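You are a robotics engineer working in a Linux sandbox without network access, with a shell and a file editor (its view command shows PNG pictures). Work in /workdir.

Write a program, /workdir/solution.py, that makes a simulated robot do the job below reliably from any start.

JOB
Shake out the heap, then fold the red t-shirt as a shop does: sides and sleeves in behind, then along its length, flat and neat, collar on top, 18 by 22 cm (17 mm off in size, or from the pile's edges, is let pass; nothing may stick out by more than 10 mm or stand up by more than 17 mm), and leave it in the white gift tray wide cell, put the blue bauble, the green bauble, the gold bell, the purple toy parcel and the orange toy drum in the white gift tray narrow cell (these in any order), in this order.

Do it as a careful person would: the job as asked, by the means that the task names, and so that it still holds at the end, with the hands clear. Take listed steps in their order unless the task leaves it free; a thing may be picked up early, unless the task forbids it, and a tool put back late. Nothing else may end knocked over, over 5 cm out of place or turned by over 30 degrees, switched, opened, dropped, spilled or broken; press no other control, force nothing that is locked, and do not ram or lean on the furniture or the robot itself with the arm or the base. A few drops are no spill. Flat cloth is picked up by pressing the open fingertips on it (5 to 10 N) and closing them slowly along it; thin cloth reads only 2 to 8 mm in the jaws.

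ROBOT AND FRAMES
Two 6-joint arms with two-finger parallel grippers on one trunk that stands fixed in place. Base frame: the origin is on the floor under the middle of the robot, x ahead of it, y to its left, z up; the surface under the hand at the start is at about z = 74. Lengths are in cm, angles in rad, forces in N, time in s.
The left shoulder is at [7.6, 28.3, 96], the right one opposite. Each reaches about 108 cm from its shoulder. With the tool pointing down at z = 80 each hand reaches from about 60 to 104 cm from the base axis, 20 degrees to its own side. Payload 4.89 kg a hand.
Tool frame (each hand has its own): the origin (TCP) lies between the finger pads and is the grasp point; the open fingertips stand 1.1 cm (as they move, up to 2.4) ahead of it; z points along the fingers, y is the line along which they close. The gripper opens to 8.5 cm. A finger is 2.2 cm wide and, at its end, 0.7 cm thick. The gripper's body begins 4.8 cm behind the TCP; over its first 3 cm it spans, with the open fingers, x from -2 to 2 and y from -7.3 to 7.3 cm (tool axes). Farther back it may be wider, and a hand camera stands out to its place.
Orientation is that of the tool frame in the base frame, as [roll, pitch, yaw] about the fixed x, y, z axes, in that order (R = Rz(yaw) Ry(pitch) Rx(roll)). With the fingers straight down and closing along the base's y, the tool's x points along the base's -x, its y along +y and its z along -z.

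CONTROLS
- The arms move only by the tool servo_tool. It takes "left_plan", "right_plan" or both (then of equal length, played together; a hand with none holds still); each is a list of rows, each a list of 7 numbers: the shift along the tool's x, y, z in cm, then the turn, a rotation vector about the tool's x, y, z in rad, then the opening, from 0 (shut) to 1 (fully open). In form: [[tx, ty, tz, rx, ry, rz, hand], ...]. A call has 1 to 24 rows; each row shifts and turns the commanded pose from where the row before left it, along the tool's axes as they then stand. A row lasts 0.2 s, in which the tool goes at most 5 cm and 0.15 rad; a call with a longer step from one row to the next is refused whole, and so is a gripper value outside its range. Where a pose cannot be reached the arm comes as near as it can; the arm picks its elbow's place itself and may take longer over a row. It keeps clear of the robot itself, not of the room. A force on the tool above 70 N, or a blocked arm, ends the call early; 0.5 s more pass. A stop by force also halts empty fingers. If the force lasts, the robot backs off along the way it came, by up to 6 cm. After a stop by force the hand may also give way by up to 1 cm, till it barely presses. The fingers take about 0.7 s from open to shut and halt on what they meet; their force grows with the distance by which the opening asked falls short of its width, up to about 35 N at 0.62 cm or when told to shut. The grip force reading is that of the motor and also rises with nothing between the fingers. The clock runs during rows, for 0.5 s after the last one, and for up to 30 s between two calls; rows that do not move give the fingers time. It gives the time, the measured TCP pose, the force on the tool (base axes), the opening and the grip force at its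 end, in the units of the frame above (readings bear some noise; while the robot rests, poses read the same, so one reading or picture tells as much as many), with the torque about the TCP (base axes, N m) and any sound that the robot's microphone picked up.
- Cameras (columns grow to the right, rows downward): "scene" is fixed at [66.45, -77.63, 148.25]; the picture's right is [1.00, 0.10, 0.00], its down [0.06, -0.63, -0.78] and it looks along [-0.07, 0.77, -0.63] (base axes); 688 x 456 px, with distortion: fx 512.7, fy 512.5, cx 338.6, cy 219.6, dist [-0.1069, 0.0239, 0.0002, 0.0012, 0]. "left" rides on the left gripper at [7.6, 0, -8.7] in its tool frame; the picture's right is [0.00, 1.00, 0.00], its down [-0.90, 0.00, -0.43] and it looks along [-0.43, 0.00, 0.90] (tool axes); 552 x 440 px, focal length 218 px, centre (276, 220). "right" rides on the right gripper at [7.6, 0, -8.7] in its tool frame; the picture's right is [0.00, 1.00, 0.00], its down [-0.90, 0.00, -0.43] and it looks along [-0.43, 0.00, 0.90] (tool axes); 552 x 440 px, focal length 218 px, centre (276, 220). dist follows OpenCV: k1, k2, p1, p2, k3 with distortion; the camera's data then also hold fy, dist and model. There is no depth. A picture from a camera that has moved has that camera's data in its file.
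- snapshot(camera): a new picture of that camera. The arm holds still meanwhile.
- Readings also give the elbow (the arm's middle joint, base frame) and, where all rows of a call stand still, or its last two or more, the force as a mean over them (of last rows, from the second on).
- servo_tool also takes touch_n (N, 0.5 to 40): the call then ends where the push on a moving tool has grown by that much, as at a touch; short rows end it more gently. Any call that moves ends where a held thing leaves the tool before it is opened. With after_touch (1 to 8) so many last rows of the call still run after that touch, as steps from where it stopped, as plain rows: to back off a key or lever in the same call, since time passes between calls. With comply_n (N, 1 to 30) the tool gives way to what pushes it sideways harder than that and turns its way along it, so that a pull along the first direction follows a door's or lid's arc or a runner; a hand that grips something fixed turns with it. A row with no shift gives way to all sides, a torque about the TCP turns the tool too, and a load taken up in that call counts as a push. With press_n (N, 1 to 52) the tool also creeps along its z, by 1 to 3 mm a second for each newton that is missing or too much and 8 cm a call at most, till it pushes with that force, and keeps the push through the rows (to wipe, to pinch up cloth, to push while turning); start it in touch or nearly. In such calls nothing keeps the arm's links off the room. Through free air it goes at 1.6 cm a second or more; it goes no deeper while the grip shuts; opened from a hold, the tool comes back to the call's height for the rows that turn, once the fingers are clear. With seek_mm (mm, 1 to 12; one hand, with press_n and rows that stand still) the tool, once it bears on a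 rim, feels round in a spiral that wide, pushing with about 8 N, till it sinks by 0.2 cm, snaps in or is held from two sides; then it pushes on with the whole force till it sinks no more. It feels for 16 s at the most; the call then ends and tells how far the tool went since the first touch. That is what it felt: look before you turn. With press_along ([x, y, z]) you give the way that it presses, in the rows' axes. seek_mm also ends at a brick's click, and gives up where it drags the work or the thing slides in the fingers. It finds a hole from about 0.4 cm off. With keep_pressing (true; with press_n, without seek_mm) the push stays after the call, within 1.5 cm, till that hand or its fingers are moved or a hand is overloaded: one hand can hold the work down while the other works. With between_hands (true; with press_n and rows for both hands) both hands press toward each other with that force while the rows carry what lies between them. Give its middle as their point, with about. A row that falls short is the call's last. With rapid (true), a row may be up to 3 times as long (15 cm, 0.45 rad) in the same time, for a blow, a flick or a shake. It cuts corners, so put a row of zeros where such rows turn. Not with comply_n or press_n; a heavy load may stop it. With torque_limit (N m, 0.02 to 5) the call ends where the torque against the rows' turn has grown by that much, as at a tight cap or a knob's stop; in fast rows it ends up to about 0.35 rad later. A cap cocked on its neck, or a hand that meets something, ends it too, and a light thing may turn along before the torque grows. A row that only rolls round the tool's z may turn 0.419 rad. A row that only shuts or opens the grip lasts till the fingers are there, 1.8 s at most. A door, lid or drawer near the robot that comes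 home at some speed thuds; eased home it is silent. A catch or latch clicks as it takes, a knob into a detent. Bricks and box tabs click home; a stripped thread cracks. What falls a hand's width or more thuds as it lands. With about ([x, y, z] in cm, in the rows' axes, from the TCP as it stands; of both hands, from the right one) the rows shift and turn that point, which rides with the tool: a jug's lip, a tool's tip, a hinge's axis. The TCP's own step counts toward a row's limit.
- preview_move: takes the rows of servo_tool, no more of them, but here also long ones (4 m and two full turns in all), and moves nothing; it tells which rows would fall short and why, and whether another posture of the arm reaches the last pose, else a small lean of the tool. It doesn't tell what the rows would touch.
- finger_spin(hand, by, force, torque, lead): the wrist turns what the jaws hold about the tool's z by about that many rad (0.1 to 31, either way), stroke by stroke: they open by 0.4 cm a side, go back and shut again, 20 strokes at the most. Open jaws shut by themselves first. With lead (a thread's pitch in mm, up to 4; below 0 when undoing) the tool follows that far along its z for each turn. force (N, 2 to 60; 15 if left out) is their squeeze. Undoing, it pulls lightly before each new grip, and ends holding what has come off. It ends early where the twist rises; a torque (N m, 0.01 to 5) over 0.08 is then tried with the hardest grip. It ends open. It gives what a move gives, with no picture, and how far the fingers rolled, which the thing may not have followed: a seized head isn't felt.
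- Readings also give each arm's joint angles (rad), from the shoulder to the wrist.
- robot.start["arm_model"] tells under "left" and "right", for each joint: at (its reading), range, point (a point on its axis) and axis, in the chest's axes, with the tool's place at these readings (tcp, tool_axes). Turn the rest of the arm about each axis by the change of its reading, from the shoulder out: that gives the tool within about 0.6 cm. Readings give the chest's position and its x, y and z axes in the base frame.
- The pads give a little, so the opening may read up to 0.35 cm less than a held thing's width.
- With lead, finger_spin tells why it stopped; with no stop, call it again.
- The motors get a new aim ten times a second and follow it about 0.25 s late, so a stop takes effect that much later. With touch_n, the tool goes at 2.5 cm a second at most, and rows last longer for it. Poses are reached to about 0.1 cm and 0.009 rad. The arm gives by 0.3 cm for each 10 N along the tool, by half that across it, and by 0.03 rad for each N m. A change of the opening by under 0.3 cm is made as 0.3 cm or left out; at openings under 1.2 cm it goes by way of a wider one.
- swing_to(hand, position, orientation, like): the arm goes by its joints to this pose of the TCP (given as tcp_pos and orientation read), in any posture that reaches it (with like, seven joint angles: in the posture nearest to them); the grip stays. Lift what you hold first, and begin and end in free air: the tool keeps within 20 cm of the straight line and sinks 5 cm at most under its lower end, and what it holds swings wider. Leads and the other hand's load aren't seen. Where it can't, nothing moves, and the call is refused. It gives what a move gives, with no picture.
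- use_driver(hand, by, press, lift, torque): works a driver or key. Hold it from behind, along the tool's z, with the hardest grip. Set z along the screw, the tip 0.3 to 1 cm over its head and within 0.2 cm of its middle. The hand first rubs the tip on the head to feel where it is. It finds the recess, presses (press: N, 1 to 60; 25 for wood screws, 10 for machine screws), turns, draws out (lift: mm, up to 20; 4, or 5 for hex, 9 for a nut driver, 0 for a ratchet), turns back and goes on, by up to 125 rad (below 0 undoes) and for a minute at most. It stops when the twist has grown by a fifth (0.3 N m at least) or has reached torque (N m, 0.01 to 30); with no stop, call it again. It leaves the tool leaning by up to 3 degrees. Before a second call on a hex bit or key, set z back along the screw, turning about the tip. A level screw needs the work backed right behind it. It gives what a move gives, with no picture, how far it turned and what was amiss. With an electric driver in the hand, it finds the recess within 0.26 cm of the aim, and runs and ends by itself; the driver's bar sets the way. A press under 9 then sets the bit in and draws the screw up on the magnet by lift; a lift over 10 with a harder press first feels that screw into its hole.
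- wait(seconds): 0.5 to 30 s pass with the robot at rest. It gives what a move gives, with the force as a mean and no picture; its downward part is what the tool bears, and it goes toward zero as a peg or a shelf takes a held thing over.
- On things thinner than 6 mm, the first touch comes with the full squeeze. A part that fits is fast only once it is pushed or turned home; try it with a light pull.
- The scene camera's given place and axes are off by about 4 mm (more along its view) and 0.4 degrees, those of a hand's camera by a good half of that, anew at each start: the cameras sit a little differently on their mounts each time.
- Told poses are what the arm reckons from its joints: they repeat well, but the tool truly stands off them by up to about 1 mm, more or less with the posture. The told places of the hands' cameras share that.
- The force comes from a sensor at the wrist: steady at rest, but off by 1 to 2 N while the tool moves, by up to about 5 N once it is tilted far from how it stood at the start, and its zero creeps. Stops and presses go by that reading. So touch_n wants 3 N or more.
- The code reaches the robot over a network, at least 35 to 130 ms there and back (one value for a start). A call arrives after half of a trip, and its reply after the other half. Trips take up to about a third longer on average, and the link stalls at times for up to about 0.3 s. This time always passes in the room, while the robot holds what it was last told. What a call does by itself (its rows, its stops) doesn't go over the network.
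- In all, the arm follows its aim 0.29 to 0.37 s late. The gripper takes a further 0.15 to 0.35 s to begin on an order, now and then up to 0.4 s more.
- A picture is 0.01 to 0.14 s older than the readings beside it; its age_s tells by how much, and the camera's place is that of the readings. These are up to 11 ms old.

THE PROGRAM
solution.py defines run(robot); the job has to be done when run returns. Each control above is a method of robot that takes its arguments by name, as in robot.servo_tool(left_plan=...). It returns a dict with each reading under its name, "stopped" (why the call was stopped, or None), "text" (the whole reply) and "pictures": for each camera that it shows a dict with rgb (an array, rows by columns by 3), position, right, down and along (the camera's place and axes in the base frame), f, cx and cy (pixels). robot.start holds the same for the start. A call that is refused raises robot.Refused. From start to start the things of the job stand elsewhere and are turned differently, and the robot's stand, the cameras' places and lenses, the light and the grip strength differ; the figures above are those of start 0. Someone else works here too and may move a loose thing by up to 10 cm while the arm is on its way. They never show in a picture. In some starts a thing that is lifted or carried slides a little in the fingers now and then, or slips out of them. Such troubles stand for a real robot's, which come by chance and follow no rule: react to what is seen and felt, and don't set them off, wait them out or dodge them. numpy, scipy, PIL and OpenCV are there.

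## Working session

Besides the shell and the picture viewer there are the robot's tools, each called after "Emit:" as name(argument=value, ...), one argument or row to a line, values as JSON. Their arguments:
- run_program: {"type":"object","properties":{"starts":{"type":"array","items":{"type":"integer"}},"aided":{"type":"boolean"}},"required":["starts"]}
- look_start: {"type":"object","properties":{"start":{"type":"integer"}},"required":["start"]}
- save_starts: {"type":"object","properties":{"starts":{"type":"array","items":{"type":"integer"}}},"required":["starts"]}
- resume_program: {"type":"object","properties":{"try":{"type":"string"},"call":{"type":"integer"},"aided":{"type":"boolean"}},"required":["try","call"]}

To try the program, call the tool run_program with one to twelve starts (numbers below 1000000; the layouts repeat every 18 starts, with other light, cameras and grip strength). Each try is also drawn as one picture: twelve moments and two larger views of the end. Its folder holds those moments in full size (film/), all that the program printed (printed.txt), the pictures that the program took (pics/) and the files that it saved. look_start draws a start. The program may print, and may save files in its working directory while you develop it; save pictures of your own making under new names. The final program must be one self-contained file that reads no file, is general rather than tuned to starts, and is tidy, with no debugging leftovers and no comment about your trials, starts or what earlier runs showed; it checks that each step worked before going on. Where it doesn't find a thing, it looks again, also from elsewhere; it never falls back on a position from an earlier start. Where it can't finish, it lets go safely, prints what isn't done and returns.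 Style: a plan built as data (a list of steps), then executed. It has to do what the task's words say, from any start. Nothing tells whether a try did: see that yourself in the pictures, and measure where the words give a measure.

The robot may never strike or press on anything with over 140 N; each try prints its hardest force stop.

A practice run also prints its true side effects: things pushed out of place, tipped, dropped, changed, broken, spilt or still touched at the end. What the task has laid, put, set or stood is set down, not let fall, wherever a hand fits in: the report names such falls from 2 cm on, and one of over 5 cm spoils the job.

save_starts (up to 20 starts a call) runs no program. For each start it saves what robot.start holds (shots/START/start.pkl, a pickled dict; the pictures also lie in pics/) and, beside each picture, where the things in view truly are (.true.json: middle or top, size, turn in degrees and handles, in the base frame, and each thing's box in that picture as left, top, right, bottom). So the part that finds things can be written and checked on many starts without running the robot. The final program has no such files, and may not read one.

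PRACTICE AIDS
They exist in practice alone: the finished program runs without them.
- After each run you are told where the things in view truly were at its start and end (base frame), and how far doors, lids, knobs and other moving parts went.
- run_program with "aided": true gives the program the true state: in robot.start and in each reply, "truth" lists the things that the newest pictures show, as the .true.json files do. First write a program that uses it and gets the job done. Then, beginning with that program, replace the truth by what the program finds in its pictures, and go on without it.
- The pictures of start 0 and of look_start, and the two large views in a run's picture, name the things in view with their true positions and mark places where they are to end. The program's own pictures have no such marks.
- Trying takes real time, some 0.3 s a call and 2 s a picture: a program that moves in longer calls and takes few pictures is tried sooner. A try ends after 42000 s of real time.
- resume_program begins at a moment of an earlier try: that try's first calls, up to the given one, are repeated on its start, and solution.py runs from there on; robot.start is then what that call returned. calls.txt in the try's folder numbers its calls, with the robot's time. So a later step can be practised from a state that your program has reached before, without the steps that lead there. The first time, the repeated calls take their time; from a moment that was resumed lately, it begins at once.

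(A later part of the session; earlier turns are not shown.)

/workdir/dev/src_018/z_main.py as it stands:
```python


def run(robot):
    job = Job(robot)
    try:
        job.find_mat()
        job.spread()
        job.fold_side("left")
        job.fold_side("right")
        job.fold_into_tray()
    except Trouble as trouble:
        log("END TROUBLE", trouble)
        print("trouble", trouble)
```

```bash
cd /workdir && ls && ls src dev && wc -l src/*.py && cat src/c_cloth.py
```

```text
dev
pics
runs
shots
solution.py
src
start0
dev:
T.py
base.py
build.sh
cols.py
common.py
drum.py
e1.py
e10.py
e11.py
e12.py
e13.py
e14.py
e2.py
e3.py
e4.py
e5.py
e6.py
e7.py
e8.py
e9.py
fake.py
height.py
last.sh
lg.sh
mont.py
ov.py
pile.py
piles.py
rel.py
see5.py
sl.sh
sleeves.py
spans.py
src_018
src_026
src_040
strips.py
sub.py
tab.py
tools.py
tvis.py
tvis2.py
tvis3.py
which.py
xb.sh
xl.sh

src:
a_arms.py
b_see.py
c_cloth.py
d_trinkets.py
dbg.py
p_full.py
p_trink.py
x_batch.py
x_hang.py
x_last.py
x_prev.py
x_side.py
z_main.py
  217 src/a_arms.py
  410 src/b_see.py
  420 src/c_cloth.py
  203 src/d_trinkets.py
   13 src/dbg.py
    3 src/p_full.py
   21 src/p_trink.py
   29 src/x_batch.py
   44 src/x_hang.py
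  122 src/x_last.py
   28 src/x_prev.py
   87 src/x_side.py
   53 src/z_main.py
 1650 total


# ------------------------------------------------------------------ the workplace

class Workplace(Arms):
    """The arms at the table: knows where the mat and the tray are, and how to get a view."""

    def __init__(self, robot):
        super().__init__(robot)
        self.mat = self.tray = None

    def raised(self, hand):
        """The hand's pose, lifted clear of the things on the table."""
        return within_reach(hand, self.spot(hand), max(self.height(hand), 9.0), self.axes(hand))

    def go(self, poses):
        """Takes empty hands to these poses, opening them on the way."""
        ways = {h: [self.raised(h), (*pose, JAW)] for h, pose in poses.items()
                if np.linalg.norm(self.tcp(h) - pose[0]) > 0.5 or not np.allclose(self.axes(h), pose[1], atol=0.03)}
        if ways:
            self.move(ways)

    def rest_pose(self, hand):
        if hand == "left":
            return (*(self.mat.centre + (6, 47)), 104), fingers_down(0, -0.3)
        return (*(self.mat.centre + (-2, -6)), 106), fingers_down()

    def parked(self):
        """A pose of the left hand that leaves the tray to the right one."""
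        return (58, self.tray.centre[1] + 42, 112), fingers_down()

    def view_from(self, hand, tcp, axes):
        """Takes a picture from this pose, with the other hand at rest unless it holds something."""
        self.go({h: (tcp, axes) if h == hand else self.rest_pose(h) for h in HANDS if h not in self.holding})
        return self.picture(hand)

    def find_mat(self):
        """Looks over the right half of the table, and again from over the mat if it was not all in view."""
        spots = [np.array(spot, float) for spot in ((62, -30), (55, -10), (55, -50), (55, 10))]
        for _ in range(6):
            spot = spots.pop(0)
            self.go({"right": ((*spot, 122), fingers_down(0, -0.2)),
                     "left": ((58, spot[1] + 50, 112), fingers_down(0, -0.2))})
            try:
                self.mat = Mat(Chart(self.picture("right"), spot, (45, 60), height=0))
            except Trouble:
                spots.append(spot)
                continue
            log("mat", self.mat.near, self.mat.far, self.mat.right, self.mat.left, self.mat.whole)  #D
            if self.mat.whole or np.linalg.norm(self.mat.centre + (6, 0) - spot) < 4:
                return
            spots.insert(0, self.mat.centre + (6, 0))
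        raise Trouble("the green mat was not found")

    def find_tray(self):
        """Looks for the tray to the left of the mat; returns the picture that shows it."""
        tcp, axes = self.rest_pose("left")
        for shift in ((0, 0, 0), (0, 0, 12), (10, 10, 8), (-6, 14, 8), (4, -10, 8)):
            picture = self.view_from("left", np.add(tcp, shift), axes)
            try:
                self.tray = Tray(picture, np.add(tcp, shift)[:2] - (5, 0))
                log("tray", self.tray.pose, self.tray.score, self.tray.shown)  #D
                return picture
            except Trouble:
                continue
        raise Trouble("the gift tray was not found")

    def see_shirt(self):
        """The shirt as it lies on the mat."""
        middle = np.array([self.mat.near + 24, self.mat.centre[1]])
        for shift in ((7, 0), (10, 12), (4, -12)):
            picture = self.view_from("right", (*(middle + shift), 117), fingers_down(0, -0.22))
            self.truth()  #D
            try:
                return Shirt(Chart(picture, middle, (34, 42)), self.mat)
            except Trouble:
                continue
        raise Trouble("the shirt is not on the mat")

    def see_pile(self):
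        """The shirt as it lies in the tray."""
        picture = self.find_tray()
        self.truth()  #D
        return Shirt(Chart(picture, self.tray.wide, (24, 24), height=1.8), self.tray)


# ------------------------------------------------------------------ the shirt

# Where to pinch, the line along which the fingers close, the way to shift if they close empty, the turn about the
# vertical after lifting, the (spot, height) path that must be in reach afterwards, and the sideways lean on it.
Grip = namedtuple("Grip", "spot closing inward twist path lean", defaults=(0.0, (), None))

TOP_SHARE = 0.468           # the strip is picked up this far down from the collar
# Held by two corners: how far the shirt hangs down, and how far apart the hands may go.
HOLDS = {"diagonal": (31, 49.0), "sleeves": (31, 45.5), "hem": (40, 30.2)}
STRIP_WIDTHS = np.array([17.4, 16.6])   # at the shoulders and the hem: the side folds give when the strip is lifted
STRETCH = 2.0               # keeps the line of a side fold from sagging between the hands
LAY_TILT, SECOND_DRAG, FOLD_GAIN = 0.0, 0.0, 0.2
# A side fold as (inward from the fold line, height): up until the flap hangs, then out so that it trails.
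SHOULDER_PATH = [(3, 5), (8, 11), (14.5, 17.5), (16.5, 17.5), (16.5, 14), (13, 11.5), (10, 9), (5.5, 5.2), (2.5, 3)]
HEM_PATH = [(2, 4), (6, 8), (11, 12.5), (13, 13), (13, 11), (11, 8.5), (10, 6.5), (5.5, 5.2), (2.5, 3)]
PATHS = {"left": (SHOULDER_PATH, HEM_PATH), "right": (SHOULDER_PATH, HEM_PATH)}
# The lean of the left and the right hand in a side fold, best first: fingers that point inward aim the flap there.
FOLD_LEANS = {"left": [(-0.6, 0.6)], "right": [(-0.6, 0.6)]}
# The last fold as (from the cell's middle toward the fold, height): both halves touch down, then trail.
TRAY_PATH = [(-9, 22.5), (-12, 22.2), (-11.5, 20.5), (-8, 17.8), (0, 11.5), (7, 5.5), (8.6, 2.0)]


class Folder:
    """The steps that concern the shirt. Each checks its result and raises Trouble if that is not right."""

    def __init__(self, work):
        self.work = work
        self.grasp = {}             # the hands at work on the cloth, and the orientation each tries to keep
        self.drape = None           # the shirt as it was last laid down
        self.lay = None             # its edges, once it lies flat

    # ---- handling cloth

    @staticmethod
    def stance(hand, grip, pitch):
        """The hand's orientation for the pinch and for carrying, with its camera turned from the other hand."""
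        usual = (-0.4 if hand == "left" else 0.4) - grip.twist / 2
        yaw, lean = square_on(hand, grip.spot, usual + (bearing(grip.closing) - usual) % np.pi - np.pi / 2, pitch)
        return fingers_down(yaw, lean), fingers_down(yaw + grip.twist, pitch)

    def choose(self, options, pitch):
        """The first of the options (hand -> Grip) that the arms can reach, and their stances for it."""
        for grips in options:
            stances = {h: self.stance(h, grip, pitch) for h, grip in grips.items()}
            ways = {h: [self.work.raised(h)] + [(tcp_over(grips[h].spot, height, axes), axes) for height in (8, 0.3)]
                    for h, (axes, _) in stances.items()}
            onward = self.along({h: grip.path for h, grip in grips.items()}, {h: stances[h][1] for h in grips},
                                {h: grip.lean for h, grip in grips.items() if grip.lean is not None})
            if self.work.reaches({h: ways[h] + onward[h] for h in grips}):
                return grips, stances
        raise Trouble("the cloth is out of reach")

    def pinch(self, options, width=2.5, force=6.0, pitch=0.0):
        """Presses the open fingertips on the cloth and closes them; returns the option that was taken."""
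        work = self.work
        grips, stances = self.choose(options, pitch)
        self.grasp.update({h: stances[h][1] for h in grips})
        for attempt in range(3):
            poses = {h: (grip.spot + 0.8 * attempt * grip.inward, stances[h][0])
                     for h, grip in grips.items() if h not in work.holding}
            work.move({h: [work.raised(h), (tcp_over(spot, 13 if len(grips) == 1 else 8, axes), axes, width), (tcp_over(spot, 5.2, axes),)]
                       for h, (spot, axes) in poses.items()})
            work.move({h: [(tcp_over(spot, -1.2, axes),)] for h, (spot, axes) in poses.items()}, step=0.5, touch_n=4)
            work.set_jaws({h: 0 for h in poses}, press_n=force + attempt)
            work.say("pinch")  #D
            work.holding |= {h for h in poses if work.opening(h) > EMPTY}
            if work.holding >= set(grips):
                return grips
        raise Trouble("the fingers closed without cloth")

    @staticmethod
    def along(paths, grasp, leans):
        """Poses for paths of (spot, height). The hands lean where their reach needs it, and, unless `leans` says
        otherwise, apart where one works behind the other, so that the arms pass each other."""
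        ways = {h: [] for h in paths}
        for points in zip(*paths.values()):
            hinge = unit(np.subtract(points[0][0], points[-1][0]))
            for h, (spot, height) in zip(paths, points):
                lean = leans.get(h, 0.6 * hinge[0] ** 2 * (-1 if h == "left" else 1)) * min(1, height / 8)
                ways[h].append(within_reach(h, spot, height, turn([lean, 0, 0]) @ grasp[h], hinge))
        return ways

    def carry(self, paths, step=4.3, leans=()):
        """Takes the fingertips along paths of (spot, height)."""
        work = self.work
        points = {h: np.array([[*spot, height] for spot, height in [(work.spot(h), work.height(h)), *path]])
                  for h, path in paths.items()}
        counts = np.ceil(np.max([np.linalg.norm(np.diff(p, axis=0), axis=1) for p in points.values()], 0) / step + 1e-6)
        shares = np.concatenate([leg + np.arange(1, n + 1) / n for leg, n in enumerate(counts)])
        points = {h: np.array([np.interp(shares, np.arange(len(p)), c) for c in p.T]).T for h, p in points.items()}
        work.move(self.along({h: [(row[:2], row[2]) for row in p] for h, p in points.items()}, self.grasp, dict(leans)), step=4.9)

    def carry_level(self, path, span, step=4.3):
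        """Carries with `span` from the right hand to the left; the path is that of their middle."""
        self.carry({h: [(spot + side * span / 2, height) for spot, height in path] for h, side in zip(HANDS, (1, -1))}, step)

    def span(self):
        return self.work.spot("left") - self.work.spot("right")

    def shake(self, stroke=7.0):
        work = self.work
        work.send({h: [[*(work.axes(h).T @ (0, 0, way * stroke)), 0, 0, 0, 0] for way in (-1, 1) * 3] + [[0] * 7]
                   for h in work.holding}, rapid=True)

    def tighten(self, most):
        """Moves the hands apart bit by bit until the cloth between them is just taut, or they are `most` apart."""
        work, pulls = self.work, []
        while True:
            pulls.append((work.reading["right_contact_force"][1] - work.reading["left_contact_force"][1]) / 2)
            gain = min(1.7, most - np.linalg.norm(self.span()))
            if gain < 0.3 or pulls[-1] > np.median(pulls[:3]) + 1.2:
                log("     pulls", np.array(pulls))  #D
                work.say("taut")  #D
                return
            work.move({h: [(work.tcp(h) + (0, side * gain / 2, 0),)] for h, side in zip(HANDS, (1, -1))})

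    def release(self, width=2.4):
        if self.grasp:
            self.work.set_jaws({h: width for h in self.grasp})
        self.grasp = {}

    def let_go(self):
        """Lowers onto the mat whatever cloth is still held, and opens the hands."""
        work = self.work
        for _ in range(2):
            if not (work.holding and self.grasp):
                break
            middle, goal = np.mean([work.spot(h) for h in self.grasp], 0), work.mat.centre + (0, 8)
            path = [(goal, 3)] if work.mat.covers(middle, 5.0) else [(middle, 48), (goal, 48), (goal, 3)]
            try:
                self.carry({h: [(spot + work.spot(h) - middle, height) for spot, height in path] for h in self.grasp})
                break
            except Trouble:
                continue
        self.release(3.0)

    # ---- shaking out and spreading

    def shake_out(self):
        """Hangs the shirt from one tip and shakes it, takes the end that hung lowest too, and lays it down."""
        work, mat = self.work, self.work.mat
        try:
            shirt, lift = work.see_shirt(), 14
        except Trouble:
            shirt, lift = work.see_pile(), 56
            work.go({"left": work.parked()})
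        tips = shirt.tips()
        if self.drape:
            tips.sort(key=lambda tip: -tip[1] @ self.drape.trail)
        self.drape = None
        self.pinch(({"right": grip} for grip in self.tip_grips(shirt, tips)), width=3.0)
        lane = mat.near + 18
        self.carry({"right": [(work.spot("right"), lift), ((lane, mat.centre[1] + 8), max(lift, 45)), ((lane, mat.left - 8), 58)]})
        self.shake()
        work.truth()  #D
        self.carry({"right": [((lane, mat.left - 9), 52), ((lane, mat.right + 3), 9)]})
        picture = work.view_from("left", (lane, mat.left - 5, 104), fingers_down(-np.pi / 2, 0.2))
        shirt = Shirt(Chart(picture, (lane, mat.left - 16), (24, 24)), mat)
        tip = shirt.points[np.argmax(np.linalg.norm(shirt.points - work.spot("right"), axis=1))]
        way = unit(tip - shirt.points[np.linalg.norm(shirt.points - tip, axis=1) < 5].mean(0))
        log("end", tip, way)  #D
        self.pinch(({"left": grip} for grip in self.tip_grips(shirt, [(tip, way), (tip, LEFT)])), width=3.0)
        self.lay_out(-1, *HOLDS["diagonal"])

    @staticmethod
    def tip_grips(shirt, tips):
        for tip, way in tips:
            try:
                yield Grip(shirt.purchase(tip, way, normal(way), 2.4), normal(way), -way)
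            except Trouble:
                continue

    def corner_grips(self, kind):
        """The ways to share both hem corners or both sleeve tips between the hands; none if they do not lie free."""
        shirt, options = self.drape.shirt, []
        corners = sorted(self.drape.corners(kind), key=lambda corner: corner[0] @ (0.5, -1))
        for pair in (corners, corners[::-1]) if corners else ():
            along = unit(pair[0][0] - pair[1][0])
            twist, grips = bearing(along[::-1]), {}
            with suppress(Trouble):
                for hand, (near, way) in zip(HANDS, pair):
                    closing = normal(along if kind == "hem" else way)
                    grips[hand] = Grip(shirt.purchase(near, way, closing, 2.5) - 0.5 * way, closing, -way, twist)
                if abs(twist) < 2.2:
                    options.append(grips)
        return options

    def lay_out(self, trail, hang, most):
        """Stretches the shirt between both hands, shakes it, and draws it over the mat so that it trails flat."""
        work, mat = self.work, self.work.mat
        apart = min(np.linalg.norm(self.span()), most) - 1.5
        middle = np.array([mat.near + (12 if trail < 0 else 26), mat.centre[1]])
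        self.carry({h: [(work.spot(h) + 0.08 * (middle - work.spot(h)), 12), (middle + side * apart / 2 * LEFT, 44)]
                    for h, side in zip(HANDS, (1, -1))})
        self.shake()
        self.tighten(most)
        apart, depth = np.linalg.norm(self.span()) - 0.2, hang + 4
        spare = np.clip((mat.far - mat.near - depth) / 2, -2.5, 3)
        low = np.clip(56 - depth / 2, mat.near + spare, max(mat.near + spare, mat.far - depth - 1))
        end = low + 2 if trail > 0 else low + depth - 3
        start = np.clip(end + trail * (hang + 2), mat.near + 0.5, mat.far - 1.5)
        lane = min(mat.centre[1] + 3, mat.left - 5 - apart / 2)
        self.grasp = {h: turn([0, trail * LAY_TILT * (hang > 35), 0]) @ axes for h, axes in self.grasp.items()}
        self.carry_level([(np.array([x, lane]), height) for x, height in (
            (start, hang + 7), (start, hang + 3), (start - trail, hang + 0.5), (start - 4.5 * trail, hang - 2.3),
            (end + 3 * trail, 3.8), (end, 1.6))], apart * LEFT)
        work.say("laid")  #D
        self.release(2.6)
        self.drape = drape = Drape(work.see_shirt(), np.array([end - 1.5 * trail, lane]), trail * AHEAD)
        log("drape t=%.0f apart" % work.reading["clock"], apart, "trail", trail, "match", drape.match, drape.fit, "flat", drape.flat, "print", drape.shirt.print_area, [k for k in CORNERS if drape.corners(k)])  #D
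        DEBUG(drape)  #D

    def lies_ready(self):
        """Whether the shirt lies flat, straight and face up."""
        drape = self.drape
        if not (drape.flat and drape.match > 0.87 and drape.shirt.star is not None):
            return False
        self.lay = lay = Lay(drape.shirt, drape.place(np.array([0, LENGTH])) - drape.place(np.zeros(2))).straightened()
        log("lay len", lay.length, "collar err", lay.collar_error, "widths", lay.width(0.55), lay.width(0.9), "down", lay.down, "neck off", lay.neck - (lay.side(1, 0.6) + lay.side(-1, 0.6)) / 2, "star v", lay.star - lay.collar)  #D
        return (abs(lay.down[0]) > 0.97 and lay.length > LENGTH - 1.5 and lay.collar_error < 0.45
                and min(map(lay.width, (0.55, 0.72, 0.9))) > BODY_WIDTH - 1.1)

    def spread(self):
        """Takes the shirt by better corners and lays it down again until it lies flat and face up."""
        turned = False
        for _ in range(7):
            drape = self.drape
            if self.lies_ready():
                return
            face_down = not turned and drape.shirt.print_area < 1.5 and not drape.covered(PRINT_FOOT)
            kinds = [kind for kind in (("sleeves", "hem") if face_down else ("hem", "sleeves")) if self.corner_grips(kind)]
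            if drape.match < 0.84 or not kinds:
                raise Trouble("no pair of corners lies free")
            turned = face_down and len(kinds) == 2
            log("round", kinds[0], "turn" * turned)  #D
            self.pinch(self.corner_grips(kinds[0]))
            side = np.sign((self.work.spot("left") - drape.shirt.centre) @ normal(self.span()))
            self.drape = None
            self.lay_out(-side if turned else side, *HOLDS[kinds[0]])
        raise Trouble("the shirt will not lie flat")

    # ---- folding

    @staticmethod
    def fold_options(ends, out, drag, leans):
        """Ways to share a side fold between the hands; `drag` draws the shirt outward as well."""
        for before in sorted({max(0.0, drag - 4), drag if drag > 4 else 0.0}):
            grips = []
            for spot, path, inward in sorted(ends, key=lambda end: end[0][0]):
                path = [(0, 2.0), *path, (0, 1.6), (before - drag, 1.0)]
                pulls = np.interp(range(len(path)), (0, 2, len(path) - 4, len(path) - 1), (0, STRETCH / 2, STRETCH / 2, 0))
                grips.append(Grip(spot, out, inward, path=[(spot + (before - d) * out - pull * inward, height)
                                                           for (d, height), pull in zip(path, pulls)]))
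            for lean in leans:
                yield {h: grip._replace(lean=roll) for h, grip, roll in zip(HANDS, grips, lean)}
            yield dict(zip(HANDS, grips[::-1]))

    def fold_side(self, name):
        """Lifts the shirt along one fold line and lays it back so that the side and sleeve trail under it."""
        work, lay, first = self.work, self.lay, name == "left"
        self.drape = None
        side = np.sign(normal(lay.down)[1]) * (1 if first else -1)
        if first:
            shoulder, hem = np.array([lay.neck, (lay.side(1, 1) + lay.side(-1, 1)) / 2]) + side * STRIP_WIDTHS / 2
        else:
            shoulder, hem = np.array([lay.side(-side, 0), lay.side(-side, 1)]) + side * STRIP_WIDTHS
        ends = [(lay.place(shoulder, lay.top(shoulder) + 2.0), PATHS[name][0], lay.down),
                (lay.place(hem, lay.bottom(hem) - 2.2), PATHS[name][1], -lay.down)]
        drag = max(5.0, min(-16.0, work.mat.left - 8) - ends[0][0][1]) if first else SECOND_DRAG
        grips = self.pinch(self.fold_options(ends, side * normal(lay.down), drag, FOLD_LEANS[name]), width=3.0)
        log("     leans", [g.lean for g in grips.values()], "drag", drag, "before", (grips["left"].path[0][0] - grips["left"].spot)[1])  #D
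        self.carry({h: [(spot + work.spot(h) - grip.spot, height) for spot, height in grip.path]
                    for h, grip in grips.items()}, 3.5, {h: grip.lean for h, grip in grips.items() if grip.lean is not None})
        self.release()
        self.lay = lay = Lay(work.see_shirt(), lay.down)
        edge, widths = lay.edge(side, 0.09, 0.96), [lay.width(share) for share in (0.1, 0.3, 0.5, 0.7, 0.9)]
        crooked = np.ptp(edge - np.polyval(np.polyfit(range(len(edge)), edge, 1), range(len(edge))))
        off_centre = abs(side * (lay.side(side, 0.3) - lay.neck) - STRIP_WIDTHS[0] / 2)
        log("fold t=%.0f" % work.reading["clock"], name, "edge range", np.ptp(edge), crooked, "widths", *widths, "neck to edge", side * (lay.side(side, 0.3) - lay.neck), "len", lay.length, lay.collar_error, "star v", lay.star - lay.collar)  #D
        DEBUG(lay)  #D
        if crooked > 1.5 or off_centre > 1.4 or abs(lay.length - LENGTH - 1) > 2.2:
            raise Untidy("the fold is not straight")
        if not first and np.abs(np.subtract(widths, STRIP_WIDTHS.mean())).max() > 1.2:
            raise Untidy(f"the strip is {min(widths):.1f} to {max(widths):.1f} cm wide")

    def fold_into_tray(self):
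        """Picks the strip up at half its length and draws it into the wide cell, the hem half underneath."""
        work, lay = self.work, self.lay
        work.find_tray()
        way, side = np.sign(lay.down[0]), np.sign(normal(lay.down)[1])
        twist = bearing(work.tray.along) - bearing(way * lay.down)
        self.pinch([{h: Grip(lay.place(lay.side(s, 0.5) - s * 4.3, lay.collar + TOP_SHARE * lay.length), lay.down, np.zeros(2), twist)
                     for h, s in zip(HANDS, (side, -side))}], width=7.0, force=8.0, pitch=0.4)
        apart, middle = np.linalg.norm(self.span()) + FOLD_GAIN, work.spot("right") + self.span() / 2
        self.carry_level([(middle, 14), (middle, 31), (work.tray.wide - 9 * way * work.tray.along, 31)], apart * normal(work.tray.along))
        work.say("hung"); work.truth()  #D
        try:
            moved = Tray(work.picture("left"), work.tray.centre)
            log("tray again", moved.pose, moved.score, moved.shown)  #D
            if np.linalg.norm(moved.wide - work.tray.wide) > 1.2:
                work.tray = moved
        except Trouble:
            print("The cloth hides the tray; going by the look just before.")
        onward, across = way * work.tray.along, normal(work.tray.along)
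        self.carry_level([(work.tray.wide + x * onward, height) for x, height in [(-9, 28), *TRAY_PATH]], apart * across, step=3.0)
        work.say("laid")  #D
        self.release()
        self.pat([work.tray.wide + 9.5 * onward + y * across for y in (-6.5, 0, 6.5)])
        self.check_pile()

    def pat(self, spots):
        """Presses the fold down where it stood up between the fingers."""
        work, axes = self.work, fingers_down()
        work.move({h: [(work.tcp(h) + (0, 0, 8),)] for h in HANDS})
        work.go({"right": work.rest_pose("right")})
        for spot in spots:
            work.move({"left": [(tcp_over(work.spot("left"), 7, work.axes("left")),), (tcp_over(spot, 7, axes), axes, 2.0),
                                (tcp_over(spot, 5, axes),)]})
            work.move({"left": [(tcp_over(spot, 0.3, axes),)]}, step=0.5, touch_n=6)
        work.move({"left": [(tcp_over(work.spot("left"), 9, axes),)]})

    def check_pile(self):
        """Measures the folded shirt in the tray."""
        shirt = self.work.see_pile()
        if shirt.star is None or self.work.tray.holds(1, shirt.points, -0.3).mean() < 0.99:
            raise Trouble("the shirt does not lie face up in the wide cell")
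        box = cv2.boxPoints(cv2.minAreaRect(shirt.points.astype(np.float32)))
        lay = Lay(shirt, max(box[1] - box[0], box[2] - box[1], key=np.linalg.norm))
        length, widths = lay.last - lay.first, [lay.width(share) for share in (0.15, 0.3, 0.5, 0.7, 0.85)]
        width = np.ptp(shirt.points @ normal(lay.down))
        log("pile t=%.0f len" % self.work.reading["clock"], length, "width", width, "widths", *widths, "star u", lay.neck, "axis", lay.down)  #D
        DEBUG(lay)  #D
        if abs(length - 22) > 1.5 or width > 19.6 or min(widths) < 16.0 or abs(lay.neck) > 1.5:
            raise Untidy(f"the pile measures {min(widths):.1f} to {width:.1f} by {length:.1f} cm")
```

```bash
cd /workdir && cat src/x_batch.py && cat dev/xb.sh dev/build.sh && cat src/z_main.py
```

```text
DEV_CLOCK, DEV_PASS = (300, 800), True
S2=[(3,5),(8,11),(14.5,17),(16.3,17),(16.3,14.8),(13,13),(10,10.3),(5.5,6.3),(2.5,3.3)]
H2=[(2,4),(6,8),(10,10.5),(11.3,10.5),(11.3,8.6),(10.6,7.2),(9.5,6.0),(5.3,4.8),(2.5,3)]
X = {}
X.update(VARIANT)
def show(r, tag, work, top=5.6):
    true = [t["top_z"] for t in work.robot.snapshot(camera="scene").get("truth", []) or [] if t["name"] == "red t-shirt"]
    log("relief", tag, "top", r.top, "median", r.usual, "pct", np.percentile(r.heights[r.cloth], [10, 90, 98]), "at", r.peak - r.chart.places.mean((0, 1)), "true", np.array(true) - 74, "sure", r.cloth.sum() / 100)
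    v = cv2.applyColorMap(np.clip(r.heights / top * 255, 0, 255).astype(np.uint8), cv2.COLORMAP_TURBO)
    v[r.sure < 0.25] //= 3
    _N.append(0)
    cv2.imwrite("rel_%s_%02d.png" % (tag, len(_N)), np.vstack([r.chart.rgb[..., ::-1].astype(np.uint8), v]))
def views(work):
    with suppress(Trouble):
        pictures = [work.view_from("left", (*(work.tray.wide + d[:2]), d[2]), fingers_down(0, -0.3)) for d in ((6, -4, 94), (6, 4, 94), (6, 0, 100))]
        show(Relief(pictures, work.tray.wide, (14, 13)), "pile", work)
def strip_views(work, folder):
    centre = folder.lay.shirt.centre
    with suppress(Trouble):
        pictures = [work.view_from("right", (*(centre + d[:2]), d[2]), fingers_down(np.pi / 2, 0.0)) for d in ((-4, 6, 98), (4, 6, 98), (0, 9, 102))]
        show(Relief(pictures, centre, (24, 12)), "strip", work, 4.5)
def DEVPLAN(plan, work, folder, packer):
    here = np.array(work.robot.start["pictures"]["scene"]["position"])
    k = min(PRINTS, key=lambda k: np.linalg.norm(here - PRINTS[k]))
    for starts, values in X.items():
        if starts == "all" or k in starts:
            globals().update(values); log("X", k, {n: v for n, v in values.items() if n != "PATHS"})
    return plan[:5] + [Step("sv", strip_views, (work, folder), "sv", 0), plan[5], Step("views", views, (work,), "views", 0)] + plan[6:]
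PRINTS = {0: [66.45, -77.63, 148.25], 1: [2.86, -110.99, 156.15], 2: [76.55, 59.65, 170.06], 3: [89.07, -55.92, 166.11], 4: [20.03, -75.02, 150.97], 5: [55.11, -82.34, 142.94], 6: [24.76, -79.05, 150.33], 7: [-4.88, -95.22, 168.35], 8: [81.52, 57.56, 174.39], 9: [13.43, 50.12, 171.25], 10: [31.3, -68.12, 152.17], 11: [4.78, -81.32, 149.97], 12: [91.65, -69.34, 151.74], 13: [95.89, 64.79, 149.96], 14: [6.87, 47.88, 166.15], 15: [33.39, -92.15, 149.72], 16: [27.61, -115.3, 166.12], 17: [25.2, 74.5, 139.44]}
# usage: xb.sh "python dict of variant" [x file]
cd /workdir/src; (cat a_arms.py b_see.py c_cloth.py d_trinkets.py z_main.py dbg.py; sed "s/^X.update(VARIANT)/VARIANT = $1; X.update(VARIANT)/" ${2:-x_last.py}) > ../solution.py; python3 -c "import ast;ast.parse(open('/workdir/solution.py').read())"
# usage: build.sh [devplan file in src, default p_full.py]
cd /workdir/src; cat a_arms.py b_see.py c_cloth.py d_trinkets.py z_main.py dbg.py ${1:-p_full.py} > ../solution.py; python3 -c "import ast;ast.parse(open('/workdir/solution.py').read())"


# ------------------------------------------------------------------ the plan

# After a failure the plan goes on from the step named in `back_to`; that may happen `retries` times.
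# When only two retries are left, an untidy result is kept rather than undone.
Step = namedtuple("Step", "name action arguments back_to retries")


def make_plan(work, folder, packer):
    shake_out, first_trinket = "shake out the heap", "pack the " + next(iter(TRINKETS))
    return [
        Step("find the mat", work.find_mat, (), "find the mat", 1),
        Step(shake_out, folder.shake_out, (), shake_out, 8),
        Step("spread the shirt", folder.spread, (), shake_out, 8),
        Step("fold the left side in", folder.fold_side, ("left",), shake_out, 8),
        Step("fold the right side in", folder.fold_side, ("right",), shake_out, 8),
        Step("fold it into the wide cell", folder.fold_into_tray, (), shake_out, 8),
        *(Step("pack the " + name, packer.pack, (name,), "pack the " + name, 6) for name in TRINKETS),
        Step("check the narrow cell", packer.check_all, (), first_trinket, 8),
    ]


def run(robot):
    work = Workplace(robot)
    folder, packer = Folder(work), Packer(work)
    plan = make_plan(work, folder, packer)
    plan = DEVPLAN(plan, work, folder, packer)  #D
    names, retried, index = [step.name for step in plan], Counter(), 0
    while index < len(plan):
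        step = plan[index]
        try:
            step.action(*step.arguments)
            index += 1
        except Trouble as trouble:
            print(f"Could not {step.name}: {trouble}.")
            log("TROUBLE t=%.0f" % work.reading["clock"], step.name, trouble)  #D
            for worker in (packer, folder):
                with suppress(Trouble):
                    worker.let_go()
            if work.reading["clock"] > DEV_CLOCK[step.back_to.startswith("pack")]: retried[step.back_to] = 99  #D
            if isinstance(trouble, Untidy) and DEV_PASS: index += 1; continue  #D
            if isinstance(trouble, Untidy) and retried[step.back_to] >= step.retries - 2:
                index += 1
            elif retried[step.back_to] < step.retries:
                retried[step.back_to] += 1
                index = names.index(step.back_to)
            else:
                break
    with suppress(Trouble):
        work.move({h: [work.raised(h), within_reach(h, work.spot(h), 25, work.axes(h))] for h in HANDS})
    print("Not done: " + ", ".join(names[index:]) + "." if index < len(plan) else "The plan has run to its end.")
    log("END t=%.0f" % work.reading["clock"], names[index:])  #D
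```

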